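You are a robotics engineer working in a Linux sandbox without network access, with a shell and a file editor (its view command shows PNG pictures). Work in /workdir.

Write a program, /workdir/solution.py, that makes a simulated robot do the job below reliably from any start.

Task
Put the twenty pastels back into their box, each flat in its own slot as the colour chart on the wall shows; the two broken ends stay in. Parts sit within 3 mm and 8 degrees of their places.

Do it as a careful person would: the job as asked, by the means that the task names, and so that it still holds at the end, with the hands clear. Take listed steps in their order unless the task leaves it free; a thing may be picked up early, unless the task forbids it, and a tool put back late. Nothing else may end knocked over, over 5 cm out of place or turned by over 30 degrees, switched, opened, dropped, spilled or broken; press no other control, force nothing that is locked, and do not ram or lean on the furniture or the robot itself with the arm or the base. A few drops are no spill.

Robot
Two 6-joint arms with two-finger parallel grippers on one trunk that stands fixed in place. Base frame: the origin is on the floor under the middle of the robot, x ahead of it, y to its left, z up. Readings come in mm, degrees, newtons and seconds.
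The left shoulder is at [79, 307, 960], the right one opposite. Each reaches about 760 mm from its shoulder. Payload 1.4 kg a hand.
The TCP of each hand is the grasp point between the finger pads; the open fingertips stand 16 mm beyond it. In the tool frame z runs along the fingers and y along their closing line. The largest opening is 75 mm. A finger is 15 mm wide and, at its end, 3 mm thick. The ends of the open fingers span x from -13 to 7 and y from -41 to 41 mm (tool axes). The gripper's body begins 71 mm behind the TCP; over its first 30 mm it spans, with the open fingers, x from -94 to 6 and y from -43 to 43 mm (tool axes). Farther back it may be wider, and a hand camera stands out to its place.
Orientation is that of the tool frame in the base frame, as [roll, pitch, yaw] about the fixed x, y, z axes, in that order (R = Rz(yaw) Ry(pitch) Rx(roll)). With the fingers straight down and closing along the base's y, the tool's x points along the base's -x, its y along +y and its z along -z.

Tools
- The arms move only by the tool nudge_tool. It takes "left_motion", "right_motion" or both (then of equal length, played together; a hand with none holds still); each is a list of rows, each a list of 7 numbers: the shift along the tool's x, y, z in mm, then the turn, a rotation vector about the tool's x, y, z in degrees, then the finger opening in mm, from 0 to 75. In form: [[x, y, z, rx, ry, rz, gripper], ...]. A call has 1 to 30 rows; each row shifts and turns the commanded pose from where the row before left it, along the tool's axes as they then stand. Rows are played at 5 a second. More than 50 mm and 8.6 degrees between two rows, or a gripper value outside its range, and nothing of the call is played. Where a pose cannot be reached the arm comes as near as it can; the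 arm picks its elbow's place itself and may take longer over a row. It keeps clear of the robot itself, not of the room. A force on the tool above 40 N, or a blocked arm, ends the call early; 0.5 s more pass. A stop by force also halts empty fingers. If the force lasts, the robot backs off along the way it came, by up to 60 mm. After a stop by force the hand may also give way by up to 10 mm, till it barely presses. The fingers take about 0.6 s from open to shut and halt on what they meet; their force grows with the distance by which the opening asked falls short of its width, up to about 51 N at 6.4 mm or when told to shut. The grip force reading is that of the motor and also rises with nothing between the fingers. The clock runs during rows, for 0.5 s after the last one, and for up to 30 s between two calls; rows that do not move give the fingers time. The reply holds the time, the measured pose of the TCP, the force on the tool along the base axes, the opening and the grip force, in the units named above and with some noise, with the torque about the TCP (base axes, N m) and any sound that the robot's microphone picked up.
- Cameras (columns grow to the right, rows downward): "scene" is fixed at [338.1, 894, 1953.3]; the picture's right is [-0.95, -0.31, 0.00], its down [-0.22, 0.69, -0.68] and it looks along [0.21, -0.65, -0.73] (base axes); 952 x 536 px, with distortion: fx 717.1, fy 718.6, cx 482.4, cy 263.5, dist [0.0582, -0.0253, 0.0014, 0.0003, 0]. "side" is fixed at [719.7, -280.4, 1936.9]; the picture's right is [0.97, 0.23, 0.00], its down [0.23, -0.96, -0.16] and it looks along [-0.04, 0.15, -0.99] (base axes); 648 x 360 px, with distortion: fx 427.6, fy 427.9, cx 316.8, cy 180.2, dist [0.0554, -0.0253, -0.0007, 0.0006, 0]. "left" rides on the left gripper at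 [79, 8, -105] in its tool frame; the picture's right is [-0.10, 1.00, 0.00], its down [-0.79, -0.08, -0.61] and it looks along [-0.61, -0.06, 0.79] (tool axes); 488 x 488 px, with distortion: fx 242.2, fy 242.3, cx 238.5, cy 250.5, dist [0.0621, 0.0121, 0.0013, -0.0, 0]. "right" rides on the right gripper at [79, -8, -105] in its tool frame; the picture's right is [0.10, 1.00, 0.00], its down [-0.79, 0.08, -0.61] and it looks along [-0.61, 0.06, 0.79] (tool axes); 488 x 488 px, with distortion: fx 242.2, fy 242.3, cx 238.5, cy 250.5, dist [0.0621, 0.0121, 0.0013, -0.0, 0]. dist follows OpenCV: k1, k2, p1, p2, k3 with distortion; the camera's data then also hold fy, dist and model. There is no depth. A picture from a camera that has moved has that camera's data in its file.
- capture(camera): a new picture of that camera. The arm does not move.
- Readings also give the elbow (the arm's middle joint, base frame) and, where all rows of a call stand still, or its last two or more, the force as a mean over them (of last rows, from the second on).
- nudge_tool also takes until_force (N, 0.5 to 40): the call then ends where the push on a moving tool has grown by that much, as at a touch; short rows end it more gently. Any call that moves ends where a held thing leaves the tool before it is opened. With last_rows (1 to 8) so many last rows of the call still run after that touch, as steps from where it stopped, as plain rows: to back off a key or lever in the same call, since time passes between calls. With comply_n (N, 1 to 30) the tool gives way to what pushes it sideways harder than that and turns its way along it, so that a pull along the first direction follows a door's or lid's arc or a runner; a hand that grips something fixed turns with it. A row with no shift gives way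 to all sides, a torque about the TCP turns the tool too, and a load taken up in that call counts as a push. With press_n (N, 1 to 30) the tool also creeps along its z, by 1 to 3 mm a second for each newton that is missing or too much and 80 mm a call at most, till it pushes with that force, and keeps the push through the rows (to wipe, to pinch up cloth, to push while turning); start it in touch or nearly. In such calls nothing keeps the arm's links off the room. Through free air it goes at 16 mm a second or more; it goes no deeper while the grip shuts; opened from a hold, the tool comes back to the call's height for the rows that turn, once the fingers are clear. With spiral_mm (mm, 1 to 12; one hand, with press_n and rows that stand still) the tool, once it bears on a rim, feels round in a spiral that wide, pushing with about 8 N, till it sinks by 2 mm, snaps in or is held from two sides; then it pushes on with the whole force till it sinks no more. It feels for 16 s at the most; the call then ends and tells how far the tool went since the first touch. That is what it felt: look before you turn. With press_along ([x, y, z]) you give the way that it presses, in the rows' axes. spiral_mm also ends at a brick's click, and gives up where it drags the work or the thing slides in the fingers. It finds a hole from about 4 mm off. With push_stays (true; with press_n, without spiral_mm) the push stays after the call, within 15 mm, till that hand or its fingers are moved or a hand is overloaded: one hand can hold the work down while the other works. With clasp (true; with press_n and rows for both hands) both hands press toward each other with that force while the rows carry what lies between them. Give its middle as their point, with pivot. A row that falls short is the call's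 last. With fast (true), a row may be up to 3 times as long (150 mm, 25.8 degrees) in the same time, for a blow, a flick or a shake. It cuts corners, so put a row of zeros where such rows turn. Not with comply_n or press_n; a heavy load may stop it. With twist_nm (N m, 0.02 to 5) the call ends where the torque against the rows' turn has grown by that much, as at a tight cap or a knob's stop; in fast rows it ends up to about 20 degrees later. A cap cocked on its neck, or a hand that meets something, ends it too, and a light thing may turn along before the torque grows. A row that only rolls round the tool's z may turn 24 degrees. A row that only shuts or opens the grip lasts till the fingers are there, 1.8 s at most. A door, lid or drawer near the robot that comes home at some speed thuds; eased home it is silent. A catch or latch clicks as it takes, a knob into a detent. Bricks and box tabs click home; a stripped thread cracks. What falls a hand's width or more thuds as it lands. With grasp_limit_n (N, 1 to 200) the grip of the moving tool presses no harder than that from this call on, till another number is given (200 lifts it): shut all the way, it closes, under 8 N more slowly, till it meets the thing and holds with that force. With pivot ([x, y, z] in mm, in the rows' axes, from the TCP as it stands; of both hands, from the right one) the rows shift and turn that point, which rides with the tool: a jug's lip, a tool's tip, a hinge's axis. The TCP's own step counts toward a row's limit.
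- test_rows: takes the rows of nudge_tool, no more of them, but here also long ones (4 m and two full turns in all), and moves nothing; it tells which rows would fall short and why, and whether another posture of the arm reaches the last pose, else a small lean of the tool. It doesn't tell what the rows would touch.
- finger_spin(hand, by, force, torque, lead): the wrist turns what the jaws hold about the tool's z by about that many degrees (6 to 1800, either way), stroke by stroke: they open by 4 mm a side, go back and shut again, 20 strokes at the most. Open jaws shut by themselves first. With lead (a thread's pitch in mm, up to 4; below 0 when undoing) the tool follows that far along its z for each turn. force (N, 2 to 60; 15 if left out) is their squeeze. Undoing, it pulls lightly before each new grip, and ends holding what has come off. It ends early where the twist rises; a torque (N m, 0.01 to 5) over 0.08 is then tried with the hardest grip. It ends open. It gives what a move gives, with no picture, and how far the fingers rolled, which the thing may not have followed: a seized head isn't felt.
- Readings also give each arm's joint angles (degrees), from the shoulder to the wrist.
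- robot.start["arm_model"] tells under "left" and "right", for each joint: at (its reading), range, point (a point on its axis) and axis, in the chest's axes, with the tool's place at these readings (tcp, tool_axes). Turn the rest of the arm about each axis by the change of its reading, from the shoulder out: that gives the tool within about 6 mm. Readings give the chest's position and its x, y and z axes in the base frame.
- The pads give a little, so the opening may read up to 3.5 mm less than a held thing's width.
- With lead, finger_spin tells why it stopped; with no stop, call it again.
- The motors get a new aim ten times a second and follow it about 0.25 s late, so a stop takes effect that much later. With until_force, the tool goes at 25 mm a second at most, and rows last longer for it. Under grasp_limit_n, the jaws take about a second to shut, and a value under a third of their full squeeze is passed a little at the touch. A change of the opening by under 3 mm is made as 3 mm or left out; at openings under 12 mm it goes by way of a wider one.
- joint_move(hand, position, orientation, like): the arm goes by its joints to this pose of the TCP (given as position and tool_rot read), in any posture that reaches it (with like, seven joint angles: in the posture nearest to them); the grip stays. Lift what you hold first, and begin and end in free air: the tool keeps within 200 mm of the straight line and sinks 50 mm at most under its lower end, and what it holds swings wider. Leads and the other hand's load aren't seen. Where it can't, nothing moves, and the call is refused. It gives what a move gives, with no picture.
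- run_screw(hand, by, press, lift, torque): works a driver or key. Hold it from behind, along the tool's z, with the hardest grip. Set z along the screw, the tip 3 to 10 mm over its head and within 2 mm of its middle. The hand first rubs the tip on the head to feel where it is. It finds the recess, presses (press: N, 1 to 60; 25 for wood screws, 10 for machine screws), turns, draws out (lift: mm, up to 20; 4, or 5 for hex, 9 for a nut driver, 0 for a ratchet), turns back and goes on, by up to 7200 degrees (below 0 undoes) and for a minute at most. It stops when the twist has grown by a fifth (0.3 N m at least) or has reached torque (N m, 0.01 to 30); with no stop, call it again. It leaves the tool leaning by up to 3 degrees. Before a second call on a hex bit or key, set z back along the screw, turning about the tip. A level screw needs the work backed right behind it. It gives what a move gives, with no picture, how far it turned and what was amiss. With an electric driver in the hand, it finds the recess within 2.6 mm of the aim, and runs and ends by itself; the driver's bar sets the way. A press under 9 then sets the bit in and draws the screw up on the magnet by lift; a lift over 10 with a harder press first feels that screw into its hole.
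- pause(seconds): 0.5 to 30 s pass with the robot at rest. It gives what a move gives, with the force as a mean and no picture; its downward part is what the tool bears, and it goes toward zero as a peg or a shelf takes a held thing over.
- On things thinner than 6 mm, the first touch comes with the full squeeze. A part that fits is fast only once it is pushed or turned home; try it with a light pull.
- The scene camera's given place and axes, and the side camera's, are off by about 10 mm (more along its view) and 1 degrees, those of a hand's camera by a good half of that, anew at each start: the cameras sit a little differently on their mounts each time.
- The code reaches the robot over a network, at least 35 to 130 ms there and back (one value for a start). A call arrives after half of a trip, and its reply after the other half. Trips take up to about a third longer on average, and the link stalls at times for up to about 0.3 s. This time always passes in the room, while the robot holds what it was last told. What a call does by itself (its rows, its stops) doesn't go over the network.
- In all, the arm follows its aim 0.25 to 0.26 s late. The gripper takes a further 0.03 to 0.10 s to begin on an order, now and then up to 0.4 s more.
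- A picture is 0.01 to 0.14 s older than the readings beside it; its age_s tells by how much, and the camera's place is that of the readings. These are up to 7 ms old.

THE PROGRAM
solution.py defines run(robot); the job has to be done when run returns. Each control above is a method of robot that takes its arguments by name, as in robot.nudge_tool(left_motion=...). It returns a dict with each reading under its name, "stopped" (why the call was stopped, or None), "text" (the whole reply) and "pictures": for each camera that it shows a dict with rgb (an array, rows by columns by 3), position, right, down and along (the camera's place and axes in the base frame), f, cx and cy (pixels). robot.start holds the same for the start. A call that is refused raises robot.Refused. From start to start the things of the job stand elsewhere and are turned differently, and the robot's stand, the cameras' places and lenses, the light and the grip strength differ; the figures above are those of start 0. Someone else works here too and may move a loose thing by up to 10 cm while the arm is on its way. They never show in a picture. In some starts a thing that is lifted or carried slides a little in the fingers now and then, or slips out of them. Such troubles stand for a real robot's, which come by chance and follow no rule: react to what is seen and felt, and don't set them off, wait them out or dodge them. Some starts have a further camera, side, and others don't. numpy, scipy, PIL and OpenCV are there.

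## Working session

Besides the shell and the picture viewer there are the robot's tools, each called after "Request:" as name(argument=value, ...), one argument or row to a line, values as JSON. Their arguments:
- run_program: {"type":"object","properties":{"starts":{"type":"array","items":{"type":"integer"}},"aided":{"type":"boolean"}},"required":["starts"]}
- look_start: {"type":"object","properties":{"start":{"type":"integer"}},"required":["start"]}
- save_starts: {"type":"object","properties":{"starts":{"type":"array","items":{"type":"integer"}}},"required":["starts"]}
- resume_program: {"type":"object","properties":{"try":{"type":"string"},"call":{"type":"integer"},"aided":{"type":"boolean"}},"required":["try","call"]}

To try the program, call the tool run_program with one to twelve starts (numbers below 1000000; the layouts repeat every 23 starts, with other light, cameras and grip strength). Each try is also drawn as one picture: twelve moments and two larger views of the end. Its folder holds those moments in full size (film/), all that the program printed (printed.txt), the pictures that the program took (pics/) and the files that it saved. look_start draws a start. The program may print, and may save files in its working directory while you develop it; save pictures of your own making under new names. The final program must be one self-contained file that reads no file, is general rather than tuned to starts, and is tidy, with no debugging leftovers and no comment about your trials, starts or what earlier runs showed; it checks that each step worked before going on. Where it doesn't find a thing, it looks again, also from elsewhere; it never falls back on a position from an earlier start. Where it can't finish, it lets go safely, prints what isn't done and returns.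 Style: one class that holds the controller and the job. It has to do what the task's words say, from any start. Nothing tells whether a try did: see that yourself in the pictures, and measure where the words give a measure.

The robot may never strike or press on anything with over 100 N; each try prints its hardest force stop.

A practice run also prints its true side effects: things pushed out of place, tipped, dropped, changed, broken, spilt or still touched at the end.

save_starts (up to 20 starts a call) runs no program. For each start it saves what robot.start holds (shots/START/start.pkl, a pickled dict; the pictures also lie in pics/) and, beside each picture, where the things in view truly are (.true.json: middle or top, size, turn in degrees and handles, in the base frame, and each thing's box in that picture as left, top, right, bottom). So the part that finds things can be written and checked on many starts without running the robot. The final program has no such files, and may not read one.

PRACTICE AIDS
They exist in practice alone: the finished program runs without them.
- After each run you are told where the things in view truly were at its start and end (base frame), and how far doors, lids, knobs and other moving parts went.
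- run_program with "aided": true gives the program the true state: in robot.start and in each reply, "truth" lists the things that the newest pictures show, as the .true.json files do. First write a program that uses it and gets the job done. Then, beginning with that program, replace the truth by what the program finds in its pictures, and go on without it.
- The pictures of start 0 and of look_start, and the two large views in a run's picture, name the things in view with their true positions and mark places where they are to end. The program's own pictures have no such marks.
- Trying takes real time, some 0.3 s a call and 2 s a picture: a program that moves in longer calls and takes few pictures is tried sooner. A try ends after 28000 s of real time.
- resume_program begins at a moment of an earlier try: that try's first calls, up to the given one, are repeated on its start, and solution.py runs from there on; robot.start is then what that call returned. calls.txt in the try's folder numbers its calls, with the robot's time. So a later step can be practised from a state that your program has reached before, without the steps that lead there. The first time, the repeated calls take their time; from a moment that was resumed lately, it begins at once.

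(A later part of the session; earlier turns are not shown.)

```bash
cd /workdir; ls; wc -l p*.py consts.py; cat final.py; cat e6.py
```

```text
bak43
bak50
before_tidy.py
consts.py
dev.py
e1.py
e2.py
e3.py
e4.py
e5.py
e6.py
e7.py
ed.py
exp_base.py
final.py
final_v1.py
free.pkl
grips.pkl
harness.py
kin.py
mk.py
mkrep.py
old
old2
p0_head.py
p1_arm.py
p2_calib.py
p3_pastel.py
p4_box.py
p5_move.py
p6_plan.py
p7_act.py
p8_job.py
past.pkl
pics
pr.sh
presses.pkl
runs
settles.pkl
sfm.py
sfm17.pkl
shots
solution.py
start0
states.pkl
summ.py
t1.py
t10.py
t100.py
t101.py
t102.py
t103.py
t104.py
t105.py
t106.py
t107.py
t108.py
t109.py
t11.py
t110.py
t111.py
t112.py
t113.py
t114.py
t115.py
t116.sh
t117.py
t12.py
t120.py
t121.py
t122.py
t123.py
t124.py
t125.py
t126.py
t127.py
t128.py
t129.py
t13.py
t130.py
t131.py
t132.py
t133.py
t134.py
t135.py
t136.py
t137.py
t138.py
t139.py
t14.py
t140.py
t141.py
t142.py
t143.py
t144.py
t145.py
t146.py
t147.py
t148.py
t149.py
t15.py
t150.py
t151.py
t16.py
t17.py
t18.py
t19.py
t2.py
t20.py
t21.py
t22.py
t23.py
t24.py
t25.py
t26.py
t27.py
t28.py
t29.py
t3.py
t30.py
t31.py
t32.py
t33.py
t34.py
t35.py
t36.py
t37.py
t38.py
t39.py
t4.py
t40.py
t41.py
t42.py
t43.py
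t44.py
t45.py
t46.py
t47.py
t48.py
t49.py
t5.py
t50.py
t51.py
t52.py
t53.py
t54.py
t55.py
t56.py
t57.py
t6.py
t60.py
t61.py
t62.py
t63.py
t64.py
t65.py
t66.py
t67.py
t7.py
t70.py
t71.py
t72.py
t73.py
t74.py
t75.py
t76.py
t77.py
t78.py
t79.py
t8.py
t80.py
t81.py
t82.py
t83.py
t84.py
t85.py
t86.py
t87.py
t88.py
t89.py
t9.py
t90.py
t91.py
t92.py
t93.py
t94.py
t95.py
t96.py
t97.py
t98.py
t99.py
tidy.py
v
x1.py
x10.py
x11.py
x12.py
x13.py
x14.py
x15.py
x2.py
x20.py
x21.py
x22.py
x23.py
x3.py
x4.py
x5.py
x6.py
x7.py
x8.py
x9.py
  104 p0_head.py
  113 p1_arm.py
  158 p2_calib.py
  220 p3_pastel.py
  162 p4_box.py
  155 p5_move.py
  184 p6_plan.py
  377 p7_act.py
  194 p8_job.py
   77 consts.py
 1744 total
import re,ast
from dev import source
s=source()
s=''.join(l for l in s.splitlines(True) if not re.match(r'\s*self\.(say\(|rep\(|mark\(|dbg =|share =)',l))
s+='\n\ndef run(robot):\n    PastelJob(robot).run()\n'
compile(s,'s','exec'); open('solution.py','w').write(s)
T=ast.parse(s)
for n in ast.walk(T):
    name=n.name if isinstance(n,ast.FunctionDef) else None
    if name and len(re.findall(r'\b'+name+r'\b',s))<2: print('unused',name)
for name in set(re.findall(r'\b[A-Z][A-Z_]{2,}\b',s)):
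    if len(re.findall(r'\b'+name+r'\b',s))<2: print('unused',name)
for f in ast.walk(T):
    if isinstance(f,ast.FunctionDef):
        st={n.id for n in ast.walk(f) if isinstance(n,ast.Name) and isinstance(n.ctx,ast.Store)}|{a.arg for a in f.args.args}; ld={n.id for n in ast.walk(f) if isinstance(n,ast.Name) and isinstance(n.ctx,ast.Load)}
        if st-ld-{'_'}: print('unused in',f.name,st-ld-{'_'})
L=s.split('\n'); print(len(L),'lines;',sum(len(l)>120 for l in L),'long')
import glob
files=sorted(glob.glob('p?_*.py'))+['consts.py']
src={f:open(f).read() for f in files}
def S(a,b):
    hit=[f for f in files if a in src[f]]
    assert len(hit)==1 and src[hit[0]].count(a)==1,(a,hit)
    src[hit[0]]=src[hit[0]].replace(a,b)
def save():
    for f in files: open(f,'w').write(src[f])
```

```bash
cd /workdir; cat consts.py; cat p3_pastel.py
```

```text
GAMMA = 2.2

# The hand. Its frame here is that of the TCP moved to the ends of the fingers.
TIP = 16.0
TIP_SPAN = 78.0                 # between the middles of the open fingertips
TIP_CORNER = (6.3, 0, -2.7)     # the place between the fingertips' corners that the hand's camera sees
FINGER = np.array([[(7, 0, 0), (-6, 0, 0), (7, 3, 0), (-6, 3, 0),
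                    (9, 0, -30), (8, 7, -30), (-27, 0, -30), (-27, 7, -30)],
                   [(9, 0, -30), (8, 7, -30), (-27, 0, -30), (-27, 7, -30),
                    (11, 0, -85), (6, 27, -66), (6, 27, -85), (-55, 0, -66)]], float)
BULGES = [(110, 0, -121), (-94, 43, -100), (-94, -43, -100)]   # the camera and the corners of the body
STAND = np.array([183, 862])    # they clear the robot's stand where they are this far ahead, or this high

# The arm's errors: its foot's pose, joint offsets, sag, backlash and the camera's pose on the hand.
ERROR_SPREAD = np.r_[8, 8, 6, 1, 1, 1.5, 2, 2, 3, 3, 3, 0.5, 0.5, 0.4, [0.06] * 6, [0.4] * 3, [0.6] * 3]
ERROR_MEAN = np.r_[0, 0, 0, 0, -0.5, 0, [0] * 5, 0.5, 0, 0.5, 0.2, 0.06, 0, 0.05, 0.07, 0.07, [0] * 6]
VIEW_SPREAD = np.array([1.2, 1.2, 0.3, 0.25, 0.25, 0.6])

STRAIGHT_ELBOW = 28.0           # the elbow is kept bent beyond this reading
LAG = np.array([0.38, 1.2, 0.95, 0.95, 0.68, 0.62])     # degrees by which friction stops each joint short of its aim
STIFFNESS = np.array([1400, 1400, 1400, 175, 175, 175])     # N mm a degree
CARRY = 60.0                    # height of the fingertips on the way across the table
WOOD = np.array([0.39, 0.56])

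# Poses for looking over the table, for the right arm: bearing, distance, height, yaw from the bearing, lean, roll.
SURVEY = [(-16, 400, 124, 100, -10, 0), (-16, 490, 124, 100, 0, 0), (32, 490, 124, 100, -10, 0),
          (32, 400, 124, 100, -10, 0), (24, 450, 124, 50, 0, 0), (22, 568, 106, 0, 30, 0),
          (32, 450, 124, -100, -10, 0), (28, 460, 44, -70, 0, 12), (0, 400, 124, -100, -10, 0),
          (8, 400, 124, -50, -10, 0), (-8, 400, 124, -50, -10, 0), (14, 440, 44, 10, 0, 0)]
REST = (-30, 300, 175, 0, 0, 0)

# The box: x runs to its far end, y to its left.
BOX = np.array([101.9, 63.8])   # half of its length and of its width
RIM, FOAM, SLOT_WIDTH = 22.0, 15.7, 10.8
OVERHANG = 22.0                 # how far it may stand out over the table's edge while it is filled
FRONT_SLOTS = -87.0             # it is drawn near by its front row of slots,
FRONT_ROW = -80.0               # so those before this line are filled last

EDGE_STEP = 0.25
BOX_SPREAD = np.array([8, 8, 1.2, 0.6, 0.6, 8])

SIDE, DIAGONAL = 10.0, 14.1
HUE_SCALE = np.diag([1 / 0.11, 1 / 0.2])
TONE_STEP = np.float32([0.03, 0.06, 0.08])      # differences of tone that just show
BAR = 2.0
GLARING = ('yellow', 'light orange', 'dark orange')     # strong light pales these, till their hue is like the wood's
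# The chart, column by column from the back: name, tones against the wood, length, and the slot's x, y and length.
CHART = [
    ('yellow', (-0.39, 0.32, 0.32), 54, 88.2, 30.5, 55.3),
    ('light green', (-1.48, -0.20, 0.05), 52, 68.6, 29.9, 54.8),
    ('teal', (-2.70, -0.60, -0.33), 50, 49.3, 29.9, 53.5),
    ('dark green', (-1.65, -0.61, -0.53), 53, 30.5, 28.9, 56.3),
    ('sky blue', (-2.29, -1.03, -0.25), 52, 10.8, 29.0, 55.0),
    ('royal blue', (-1.46, -1.43, -0.38), 51, -8.9, 28.6, 54.6),
    ('navy blue', (-0.84, -1.04, -0.52), 51, -28.8, 28.6, 55.2),
    ('umber', (-0.37, -0.54, -0.41), 51, -48.3, 29.1, 54.5),
    ('dark grey', (-0.52, -0.69, -0.59), 51, -67.6, 28.3, 54.9),
    ('black', (-0.51, -0.69, -0.74), 41, -87.0, 27.7, 54.8),
    ('white', (-0.49, -0.60, 0.70), 34, 87.5, -21.8, 35.4),
    ('ochre', (-0.28, -0.14, 0.40), 34, 68.2, -23.6, 37.8),
    ('peach', (-0.29, -0.41, 0.60), 53, 48.9, -32.2, 54.5),
    ('light orange', (-0.06, 0.65, 0.13), 52, 29.4, -33.2, 53.7),
    ('dark orange', (0.24, 0.13, 0.09), 52, 9.4, -33.1, 53.8),
    ('red', (0.74, -0.53, -0.02), 52, -10.4, -33.0, 54.5),
    ('magenta', (0.49, -1.32, 0.19), 51, -29.9, -33.6, 52.5),
    ('violet', (-0.21, -1.45, -0.01), 51, -49.0, -33.9, 52.2),
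    ('sienna', (0.12, -0.29, -0.11), 49, -69.1, -33.8, 51.8),
    ('dark brown', (-0.08, -0.50, -0.34), 49, -88.9, -33.6, 52.1),
]

BITE = 4.3                      # how far a held pastel stands out below the fingertips
HOLD = 13.0                     # the fingers take it this far from the end that goes into the slot first
LEANS = (0, 8, -8, 15, -15, 22, -22, 28)
TILT = 10.0                     # it enters the slot with its outer end tilted down by this angle,
BACK = 6.5                      # and this far from the slot's end
SHORT = 40.0                    # a shorter one would jam on the slant, so it is led to the slot's end first
BEHIND = 16.0                   # the fingers that shove it home start this far from the slot's other end
    # ------------------------------------------------------------------ seeing the pastels

    @staticmethod
    def log_tones(view):
        """Per pixel: log(red / green), log(green / blue) and log brightness."""
        level = np.log(cv2.GaussianBlur(view.rgb.astype(np.float32), (0, 0), 0.7) + 6)
        return np.dstack([level[..., 0] - level[..., 1], level[..., 1] - level[..., 2], level.mean(2)])

    def wood_tone(self, view):
        tones = self.log_tones(view)
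        wood = (view.clear > 0) & (np.abs(tones[..., :2] - view.arm.wood) < (0.2, 0.35)).all(2)
        return np.median(tones[wood], 0) if wood.sum() > 2000 else np.r_[view.arm.wood, 4.6]

    def tones(self, view):
        """The picture's tones, relative to the wood's in this camera."""
        if view.tones is None:
            view.tones = np.float32(self.log_tones(view) - np.r_[view.arm.wood, self.wood_tone(view)[2]])
        return view.tones

    @staticmethod
    def corners(length, worn=False):
        """The corners of a pastel; a worn one tapers toward its +x."""
        squares = [(x, y, z) for x in (-length / 2, length / 2 - 16 * worn) for y in (-5, 5) for z in (-5, 5)]
        rings = [(length / 2 - x, radius * np.cos(angle), radius * np.sin(angle))
                 for x, radius in ((8, 4.9), (3, 3.7), (0, 1.3)) for angle in np.arange(8) * np.pi / 4]
        return np.array(squares + rings * worn)

    def blobs(self, view, pastels, plane, half):
        """For each of these pastels, the rough poses of the patches of its hue and size on a square of that plane."""
        tones, clear, grid = self.plan_view(view, self.tones(view), plane, (half, half), 1)
        way = grid - view.pose[:3, 3]
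        clear &= np.hypot(way[..., 0], way[..., 1]) < -1.7 * way[..., 2]
        for pastel in pastels:
            off = np.linalg.norm((tones[..., :2] - pastel.colour[:2]) @ HUE_SCALE, axis=2)
            alike = (clear & (off < 0.45 * np.linalg.norm(pastel.colour[:2] @ HUE_SCALE))
                     & (np.abs(tones[..., 2] - pastel.colour[2] + 0.25) < 0.85))
            _, parts, sizes, _ = cv2.connectedComponentsWithStats(
                cv2.morphologyEx(np.uint8(alike), cv2.MORPH_OPEN, np.ones((4, 4))))
            for label in np.nonzero((sizes[:, 4] > 5 * pastel.length) & (sizes[:, 4] < 32 * pastel.length))[0]:
                part = parts == label
                points = grid[part][:, :2]
                spread, axes = np.linalg.eigh(np.cov(points.T))
                width, length = np.sqrt(12 * spread)
                if (width < 28 and -14 < length - pastel.length < 20
                        and self.unlike(pastel, np.median(tones[part], 0)) < 6):
                    yield pastel, flat(*points.mean(0), np.degrees(np.arctan2(axes[1, 1], axes[0, 1])), plane[2, 3])

    @staticmethod
    def unlike(pastel, colour, length=None):
        """How far a colour and a length are from this pastel's, counted in their usual scatter."""
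        paling = np.linspace(0, 0.6 * (pastel.name in GLARING), 13)[:, None]
        off = colour - pastel.colour + paling * np.r_[pastel.colour[:2] + WOOD, -0.5]
        off = np.c_[off / ((0.03, 0.04, 0.25) + (0.08, 0.08, 0) * np.abs(pastel.colour)), paling / 0.3]
        return np.hypot(np.linalg.norm(off, axis=1).min(), 0 if length is None else (length - pastel.length) / 2.5)

    def top_colour(self, view, pose, length):
        points = [(x, y, SIDE / 2) for x in np.linspace(-1, 1, 15) * (length / 2 - 7) for y in (-1.5, 0, 1.5)]
        column, row = np.clip(np.round(self.pixels(view, apply(pose, points))), 0, len(view.clear) - 1).astype(int).T
        seen = view.clear[row, column] > 0
        return np.median(self.tones(view)[row[seen], column[seen]], 0) if seen.sum() > 10 else None

    def outline_depth(self, view, pose, shape, where):
        """How many pixels these image points lie within the outline of a shape at this pose."""
        corners = self.pixels(view, apply(pose, shape))
        hull = corners[cv2.convexHull(corners.astype(np.float32), returnPoints=False)[:, 0]]
        sides = np.roll(hull, -1, 0) - hull
        normals = sides[:, ::-1] * (-1, 1) / (np.linalg.norm(sides, axis=1)[:, None] + 1e-9)
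        return (where @ normals.T - (hull * normals).sum(1)).min(1)

    def fit_pastel(self, view, pose, length, colour, spread, length_spread, worn=False):
        """Fit a pastel's outline to the pixels of its hue; spread says how freely its pose may change, axis by axis."""
        spread = np.r_[spread, length_spread]
        free = spread > 0
        change = np.zeros(7)
        for reach in (10, 5):
            start, shape = pose @ twist(change[:6]), self.corners(length + change[6], worn)
            corners = self.pixels(view, apply(start, shape))
            low, high = np.clip([corners.min(0) - reach, corners.max(0) + reach], 0, len(view.clear)).astype(int)
            where = np.stack(np.meshgrid(np.arange(low[0], high[0]), np.arange(low[1], high[1])), -1).reshape(-1, 2)
            where = where[view.clear[where[:, 1], where[:, 0]] > 0]
            depth = self.outline_depth(view, start, shape, where)
            where, depth = where[depth > -reach], depth[depth > -reach]
            if (depth > 0).sum() < 60 or (depth < -2).sum() < 60:
                return None
            hue = self.tones(view)[where[:, 1], where[:, 0], :2] @ HUE_SCALE
            ground = np.median(hue[depth < -2], 0)
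            step = colour[:2] @ HUE_SCALE - ground
            share = (hue - ground) @ step / (step @ step + 1e-6)
            stray = np.abs((hue - ground) @ (step[1], -step[0])) / (step @ step + 1e-6)
            share = np.clip(2.2 * share - 0.45, 0, 1) * (stray < 0.6)

            def misfit(x):
                change[free] = x
                inside = self.outline_depth(view, pose @ twist(change[:6]),
                                            self.corners(length + change[6], worn), where)
                return 0.5 + 0.5 * np.tanh(inside / (0.2 * reach)) - share, x / spread[free]

            error = misfit(fit(misfit, change[free], 1.0, 4, 0.02))[0]
        if height_of(pose) < SIDE and np.linalg.norm(ground) > 2.6:
            return None
        area = (depth > 0).sum()
        return Record(pose=pose @ twist(change[:6]), length=length + change[6], misfit=(error ** 2).sum() / area,
                      shown=area / cv2.contourArea(cv2.convexHull(np.float32(corners))))

    def bar_map(self, view, pastel, plane, size, step):
        """Place by place, how clearly an even patch like the pastel's top, along the plane's x, stands out all round."""
        tones, clear, grid = self.plan_view(view, self.tones(view) / TONE_STEP, plane, size, step)
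        layers = np.dstack([tones, (tones ** 2).sum(2), np.ones_like(clear)]) * clear[..., None]

        def mean(length, width, along=0.0, across=0.0):
            blurred = cv2.blur(layers, (int(width / step) | 1, int(length / step) | 1), borderType=cv2.BORDER_CONSTANT)
            blurred = np.roll(blurred, (round(along / step), round(across / step)), (0, 1))
            return blurred[..., :3] / (blurred[..., 4:] + 1e-3), blurred[..., 3], blurred[..., 4]

        top, squares, shown = mean(pastel.size - 3, SIDE - 3)
        flanks = [mean(pastel.size - 6, 1.5, 0, side * (SIDE / 2 + 1)) for side in (-1, 1)]
        flanks += [mean(1.5, SIDE - 3, side * (pastel.size / 2 + 1), 0) for side in (-1, 1)]
        contrast = np.prod([np.linalg.norm(top - tone, axis=2) * (share > 0.5) for tone, _, share in flanks], 0) ** 0.25
        uneven = np.abs(squares / (shown + 1e-3) - (top ** 2).sum(2))
        return contrast / np.sqrt(1 + uneven) * (shown > 0.8), grid

    def fit_bar(self, view, pastel, pose):
        """The pose close to this one at which the pastel's top stands out most clearly, and how clearly."""
        options = []
        for yaw in range(-9, 10):
            plane = raised(pose, SIDE / 2) @ flat(0, 0, yaw, 0)
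            score, grid = self.bar_map(view, pastel, plane, (pastel.size / 2 + 8, 13), 0.5)
            options.append((score.max(), *grid.reshape(-1, 3)[score.argmax(), :2], yaw_of(plane)))
        score, *place = max(options)
        return flat(*place, pose[2, 3]), score

    def bars(self, view, pastel, plane, half):
        """Sightings of a pastel by its shape, on a square of that plane, for when its hue doesn't set it off."""
        options, found = [], []
        for yaw in range(0, 180, 9):
            score, grid = self.bar_map(view, pastel, raised(plane, SIDE / 2) @ flat(0, 0, yaw, 0), (half, half), 1.5)
            peaks = (score == cv2.dilate(score, np.ones((15, 7)))) & (score > BAR / 2)
            options += [(peak, *place[:2], yaw_of(plane) + yaw) for peak, place in zip(score[peaks], grid[peaks])]
        for _, *place in sorted(options, reverse=True):
            pose = flat(*place, plane[2, 3])
            colour, way = self.top_colour(view, pose, pastel.length), view.pose[:3, 3] - pose[:3, 3]
            slant = way[2] / np.linalg.norm(way)
            if (colour is None or self.unlike(pastel, colour) > 5 or slant < 0.6
                    or any(apart(seen.pose, pose) < 12 for seen in found)):
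                continue
            pose, score = self.fit_bar(view, pastel, pose)
            found.append(Record(pose=pose, length=pastel.length, colour=self.top_colour(view, pose, pastel.length),
                                weight=slant ** 4, misfit=0.2 * BAR / (score + 1e-3)))
        return found

    def sightings(self, view, pastels, ground):
        """Where things like these pastels lie in this view, on the table or, higher up, on the box."""
        found = []
        for pastel, pose in self.blobs(view, pastels, flat(*view.pose[:2, 3], 0, TABLE + ground + SIDE / 2), 300):
            colour = self.top_colour(view, pose, pastel.length)
            on_box = self.box is not None and self.box_distance(self.box, pose[:3, 3]) < 0
            if colour is None or on_box != (ground > 0) or any(apart(seen.pose, pose) < 8 for seen in found):
                continue
            seen = self.fit_pastel(view, pose, pastel.length, colour, (5, 5, 0, 0, 0, 8), 10)
            if seen and seen.misfit < (0.4 if on_box else 0.2):
                seen.colour = self.top_colour(view, seen.pose, seen.length)
                way = view.pose[:3, 3] - seen.pose[:3, 3]
                seen.weight = (way[2] / np.linalg.norm(way)) ** 4 * seen.shown ** 2
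                if seen.colour is not None and seen.shown > 0.8:
                    found.append(seen)
        return found

    def identify(self, views):
        """Find the pastels on the table in the views and note their poses; one that isn't seen keeps its pose."""
        pastels = [pastel for pastel in self.pastels if not pastel.entered]
        groups = []
        for seen in sorted((s for view in views for s in self.sightings(view, pastels, 0)), key=lambda s: -s.weight):
            group = next((g for g in groups if apart(g[0].pose, seen.pose) < 11), None)
            if group:
                group.append(seen)
            else:
                groups.append([seen])
        costs = np.outer([5 if pastel.pose is None else 2.5 for pastel in pastels], np.ones(len(groups) + len(pastels)))
        for k, group in enumerate(groups):
            colour, length = np.median([s.colour for s in group[:5]], 0), np.median([s.length for s in group[:5]])
            unlike = np.array([self.unlike(pastel, colour, length) - 1.5 * self.lies_at(pastel, group[0].pose)
                               for pastel in self.pastels])
            costs[:, k] = [3 * unlike[pastel.index] - 2 * unlike.min() + 1 / len(group)
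                           + sum(apart(miss, group[0].pose) < 12 for miss in pastel.misses) for pastel in pastels]
        for i, k in zip(*linear_sum_assignment(costs)):
            if k < len(groups) and (pastels[i].pose is None or apart(pastels[i].pose, groups[k][0].pose) > 15):
                pastels[i].pose = groups[k][0].pose

    def lies_at(self, pastel, pose):
        known = self.box @ flat(*pastel.slot, 90, 0) if pastel.home else pastel.pose
        return known is not None and apart(known, pose) < 9 and abs(known[:2, 0] @ pose[:2, 0]) > 0.97

    def without_box(self, view):
        """The view with the box masked out, for a pastel that lies against it."""
        corners = apply(self.box, np.array(list(product((-1, 1), (-1, 1), (0, 1)))) * (*(BOX + 4), RIM))
        clear = cv2.fillConvexPoly(view.clear.copy(), cv2.convexHull(np.int32(self.pixels(view, corners))), 0)
        return Record(**{**vars(view), 'clear': clear})

    def find_near(self, view, pastel):
        """The pastel's pose as seen from close by around where it was; None if it isn't there."""
        poses = [pose for _, pose in self.blobs(view, [pastel], flat(*pastel.pose[:2, 3], 0, pastel.pose[2, 3]), 70)]
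        poses.sort(key=lambda pose: apart(pose, pastel.pose))
        for pose in poses + [pastel.pose @ flat(0, aside, 0, 0) for aside in (0, 7, -7)]:
            colour = self.top_colour(view, pose, pastel.length)
            seen = colour is not None and self.fit_pastel(view, pose, pastel.length, colour, (5, 5, 0, 0, 0, 8), 3)
            if not seen or seen.misfit > 0.15 + 0.05 * min(pastel.fumbles, 4):
                continue
            others = [other for other in self.pastels if other is not pastel]
            rival = min(self.unlike(other, colour, seen.length) for other in others)
            if (self.unlike(pastel, colour, seen.length) > np.clip(rival - 1, 4, 7)
                    or any(self.lies_at(other, seen.pose) for other in others)):
                continue
            if pastel.worn:
                fits = [self.fit_pastel(view, seen.pose @ flat(0, 0, yaw, 0) @ flat(2, 0, 0, 0), pastel.size - 1,
                                        colour, (5, 5, 0, 0, 0, 8), 0.3, True) for yaw in (0, 180)]
                seen = min(filter(None, fits), key=lambda found: found.misfit, default=seen)
                pastel.taper = np.sign(seen.pose[:2, 0] @ pastel.pose[:2, 0])
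            return seen.pose @ flat(0, 0, 180 * (seen.pose[:2, 0] @ pastel.pose[:2, 0] < 0), 0)
        return None
```

```bash
cd /workdir; cat p0_head.py p8_job.py
```

```text
"""Put twenty pastels back into their box, each into the slot that the colour chart gives it."""
from itertools import combinations, product
from types import SimpleNamespace as Record

import cv2
import numpy as np
from scipy.ndimage import distance_transform_edt, gaussian_filter1d, map_coordinates, maximum_filter1d
from scipy.optimize import linear_sum_assignment
from scipy.spatial.transform import Rotation

HANDS = ('left', 'right')
JOINTS = [0, 1, 3, 4, 5, 6]     # the readings that belong to real joints
TABLE = 760.0                   # the calibration makes this the height of the table top
DOWN = np.diag([-1.0, 1.0, -1.0])


def turn(vector):
    return cv2.Rodrigues(np.asarray(vector, float))[0]


def turn_of(matrix):
    return Rotation.from_matrix(matrix).as_rotvec()


def frame(rotation=np.eye(3), position=(0, 0, 0)):
    result = np.eye(4)
    result[:3, :3], result[:3, 3] = rotation, position
    return result


def twist(values):
    """Frame from a shift in mm and a rotation vector in degrees."""
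    return frame(turn(np.radians(values[3:])), values[:3])


def flat(x, y, yaw, z=TABLE):
    return twist([x, y, z, 0, 0, yaw])


def raised(pose, rise):
    return frame(position=(0, 0, rise)) @ pose


def height_of(pose):
    return pose[2, 3] - TABLE


def yaw_of(pose):
    return np.degrees(np.arctan2(pose[1, 0], pose[0, 0]))


def flattened(pose):
    return flat(*pose[:2, 3], yaw_of(pose))


def apply(pose, points):
    return np.asarray(points, float) @ pose[:3, :3].T + pose[:3, 3]


def apart(a, b):
    return np.hypot(*(a[:2, 3] - b[:2, 3]))


def inverse(pose):
    return frame(pose[:3, :3].T, -pose[:3, :3].T @ pose[:3, 3])


def tool_pose(position, yaw, lean=0.0, roll=0.0):
    """Fingers down; at yaw 0 the camera is on the robot's side and a lean points the fingers away from it."""
    return frame(Rotation.from_euler('ZYX', [yaw, -lean, roll], degrees=True).as_matrix() @ DOWN, position)


def make_grasp(arm, yaw=0, lean=0, roll=0, shift=0.0):
    """How an arm takes a pastel: the hand's angles against it, and how far beyond its middle the fingers are."""
    return Record(arm=arm, yaw=yaw, lean=lean, roll=roll, shift=shift)


def fit(residuals, x, scale, rounds, steps=1e-3):
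    """Gauss-Newton; residuals(x) gives the data's misfit, weighted against outliers, and the priors' misfit."""
    x = np.array(x, float)
    for width in np.broadcast_to(scale, rounds):
        data, prior = residuals(x)
        now = np.r_[data, prior]
        slope = np.array([(np.concatenate(residuals(x + step)) - now) / steps for step in steps * np.eye(len(x))])
        weight = np.r_[1 / (1 + (data / width) ** 2), np.ones(len(prior))]
        x -= np.linalg.solve((slope * weight) @ slope.T, (slope * weight) @ now)
    return x


class PastelJob:
    """The controller and the job. A step that doesn't work out raises RuntimeError, and is then taken up anew."""

    def __init__(self, robot):
        self.robot = robot
        self.mishaps = (RuntimeError, ValueError, robot.Refused)
        self.arms = [self.make_arm(hand) for hand in HANDS]
        self.pastels = [Record(index=k, name=name, colour=np.array(colour), length=length, worn=name == 'black',
                               size=min(slot_length - 1.4, length + 5), slot=np.array([x, y]), slot_length=slot_length,
                               taper=0, pose=None, last=None, misses=[], entered=False, home=False, tries=0, fumbles=0)
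                        for k, (name, colour, length, x, y, slot_length) in enumerate(CHART)]
        self.home = self.box = self.work = self.staged = self.grid = self.room = None
        self.box_lost = self.box_moved = self.box_doubted = False
        self.busy = self.arms[0]

    # ------------------------------------------------------------------ the job

    def attempt(self, step, *arguments):
        """Do a step; after a mishap, get the hands empty."""
        try:
            step(*arguments)
        except self.mishaps as mishap:
            self.say('MISHAP', str(mishap))
            print('Trying again:', mishap)
            for arm in self.arms:
                self.empty(arm)

    def empty(self, arm):
        """Lay down what the hand still holds, or note where it was lost."""
        for _ in range(3):
            if arm.held is None:
                return
            if arm.grip < 3:
                arm.held.pastel.last = arm.lost
                break
            try:
                self.lay(arm, arm.held.origin)
            except self.mishaps:
                continue
        arm.held = None
        self.fingers(arm, 40)

    def take_stock(self):
        views = self.survey()
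        self.identify(views)
        rough = self.spot_box(views)
        self.box = self.fit_box(views, rough)
        if self.box is None:
            self.box = rough
            self.find_box()
        self.home = self.box = flattened(self.box)
        self.map_table(views)
        self.plan_work()
        self.say('missing', [p.name for p in self.pastels if p.pose is None], self.home[:2, 3], self.work[:2, 3])

    def in_lane(self, pastel):
        if pastel.pose is None:
            return not pastel.home and not pastel.entered
        corners = apply(pastel.pose, self.corners(pastel.size))
        return min(self.box_distance(box, corners).min() for box in self.lane()) < 17

    def blocking(self):
        return [pastel for pastel in self.pastels if pastel.tries < 4 and self.in_lane(pastel)]

    def clear(self, pastel):
        pastel.tries += 1
        if pastel.pose is None:
            self.search(pastel)
        if self.in_lane(pastel):
            self.ferry(pastel, self.plan_ferrying(pastel, True))

    def clear_lane(self):
        while blocking := self.blocking():
            self.attempt(self.clear, min(blocking, key=lambda pastel: (pastel.tries, self.crowding(pastel))))

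    def fetch_box(self):
        """Clear the way, and draw the box to where the hands reach all of its slots."""
        for _ in range(6):
            self.clear_lane()
            self.identify([self.watch((self.box[:3, 3] + self.work[:3, 3]) / 2)])
            self.find_box()
            if not self.box_moved and apart(self.box, self.home) > 20:
                self.home = self.box
                self.plan_work()
            if not self.blocking():
                self.mark()
                self.attempt(self.pull_box)
            self.say('box off', apply(inverse(self.work), self.box[:3, 3]), yaw_of(self.box) - yaw_of(self.work))
            if self.box_moved and apply(inverse(self.work), self.box[:3, 3])[0] < 20:
                break
        self.staged = self.box

    def strayed(self, loose):
        """Whether the box has moved or turned too far while it was being filled."""
        if self.staged is None:
            return True
        change = inverse(self.staged) @ self.box
        return (apart(self.staged, self.box) > 45 or abs(yaw_of(change)) > 10 or change[0, 3] < -20
                or not self.placers(self.box, max(loose, key=lambda pastel: pastel.slot[0])))

    def square_box(self):
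        """Set the box straight again, by sliding it back and drawing it near anew."""
        self.say('SQUARE')
        self.staged = None
        for pastel in self.pastels:
            pastel.tries = 0
        self.clear_lane()
        self.return_box()
        self.fetch_box()

    def crowding(self, pastel):
        """How awkward it is to take this pastel next: for its neighbours, or for a change of hands."""
        if pastel.pose is None:
            return 0
        room = self.loose_room(apply(pastel.pose, [(0, -15, 0), (0, 15, 0)]), pastel, [self.box]).min()
        return max(8 - room, 0) - 0.004 * self.busy.side * pastel.pose[1, 3]

    def urgency(self, pastel):
        """Unfinished business comes first; then the far slots, and those that draw the box back to its place."""
        if pastel.entered or pastel.pose is not None and height_of(pastel.pose) > SIDE:
            return 999
        drift = apply(inverse(self.work), self.box[:3, 3])[1]
        return (0.1 * pastel.slot[0] + 12 * (pastel.pose is None) - 99 * (pastel.slot[0] < FRONT_ROW) - 5 * pastel.tries
                - self.crowding(pastel) - 0.15 * drift * np.sign(pastel.slot[1]))

    def advance(self, loose):
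        """Put the most urgent of these pastels that can be got at into its slot, or bring it nearer to that."""
        loose.sort(key=self.urgency, reverse=True)
        if self.box_lost:
            loose[0].tries += 1
            return self.find_box()
        for pastel in loose:
            grasp = plan = None
            if pastel.pose is not None:
                grasp = self.plan_placing(pastel)
                plan = None if grasp else self.plan_ferrying(pastel, height_of(pastel.pose) > SIDE)
            if grasp or plan or pastel.pose is None:
                break
            self.say('SKIP', pastel.name)
        else:
            pastel = loose[0]
        pastel.tries += 1
        if grasp:
            self.pick(pastel, grasp)
            self.enter(grasp.arm)
        if pastel.entered:
            self.seat(pastel)
        elif pastel.pose is None:
            self.search(pastel)
        else:
            self.ferry(pastel, plan or self.plan_ferrying(pastel, pastel.tries % 4 == 0))

    def review(self):
        """Look at the filled slots once more; a pastel that doesn't show flat in its own is taken up again."""
        unseen = [pastel for pastel in self.pastels if pastel.home]
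        while unseen:
            first = min(unseen, key=lambda pastel: abs(pastel.slot[0] - max(other.slot[0] for other in unseen) + 19))
            arm, _, over = self.face(first)
            view = self.hover(arm, over)
            states = {pastel.index: self.slot_state(view, pastel) for pastel in unseen
                      if abs(pastel.slot[0] - first.slot[0]) < 45}
            self.say('REVIEW', first.name, {self.pastels[k].name: s for k, s in states.items()})
            first.home = states[first.index] == 'flat'
            unseen = [pastel for pastel in unseen if pastel is not first and states.get(pastel.index) != 'flat']
            self.rise(arm, CARRY)

    def fill_box(self):
        for pastel in self.pastels:
            pastel.tries = 0
        squarings = 0
        for last in (False, True):
            while loose := [pastel for pastel in self.pastels if not pastel.home and pastel.tries < 12]:
                self.mark()
                busy = any(pastel.entered and not pastel.home or pastel.home and pastel.slot[0] < FRONT_ROW
                           for pastel in self.pastels)
                if squarings < 3 and not busy and self.strayed(loose):
                    squarings += 1
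                    self.attempt(self.square_box)
                else:
                    self.attempt(self.advance, loose)
            if not last:
                self.mark()
                self.attempt(self.review)

    def return_box(self):
        for _ in range(6):
            self.find_box()
            self.say('box from home', apply(inverse(self.home), self.box[:3, 3]), yaw_of(self.box) - yaw_of(self.home))
            if apart(self.box, self.home) < 25:
                return
            self.mark()
            self.attempt(self.push_box)

    def withdraw(self):
        for arm in self.arms:
            self.empty(arm)
            self.travel(arm, self.around(arm, *REST), 75)

    def run(self):
        for step in (self.take_stock, self.fetch_box, self.fill_box, self.return_box, self.withdraw):
            if self.home is not None or step in (self.take_stock, self.withdraw):
                try:
                    step()
                except self.mishaps as mishap:
                    print('Broke off a step:', mishap)
        left = [pastel.name for pastel in self.pastels if not pastel.home]
        print('Not in their slots: ' + ', '.join(left) if left else 'All twenty pastels are in their slots.')
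        if self.home is not None and apart(self.box, self.home) > 40:
            print('The box is not back in its place.')
```

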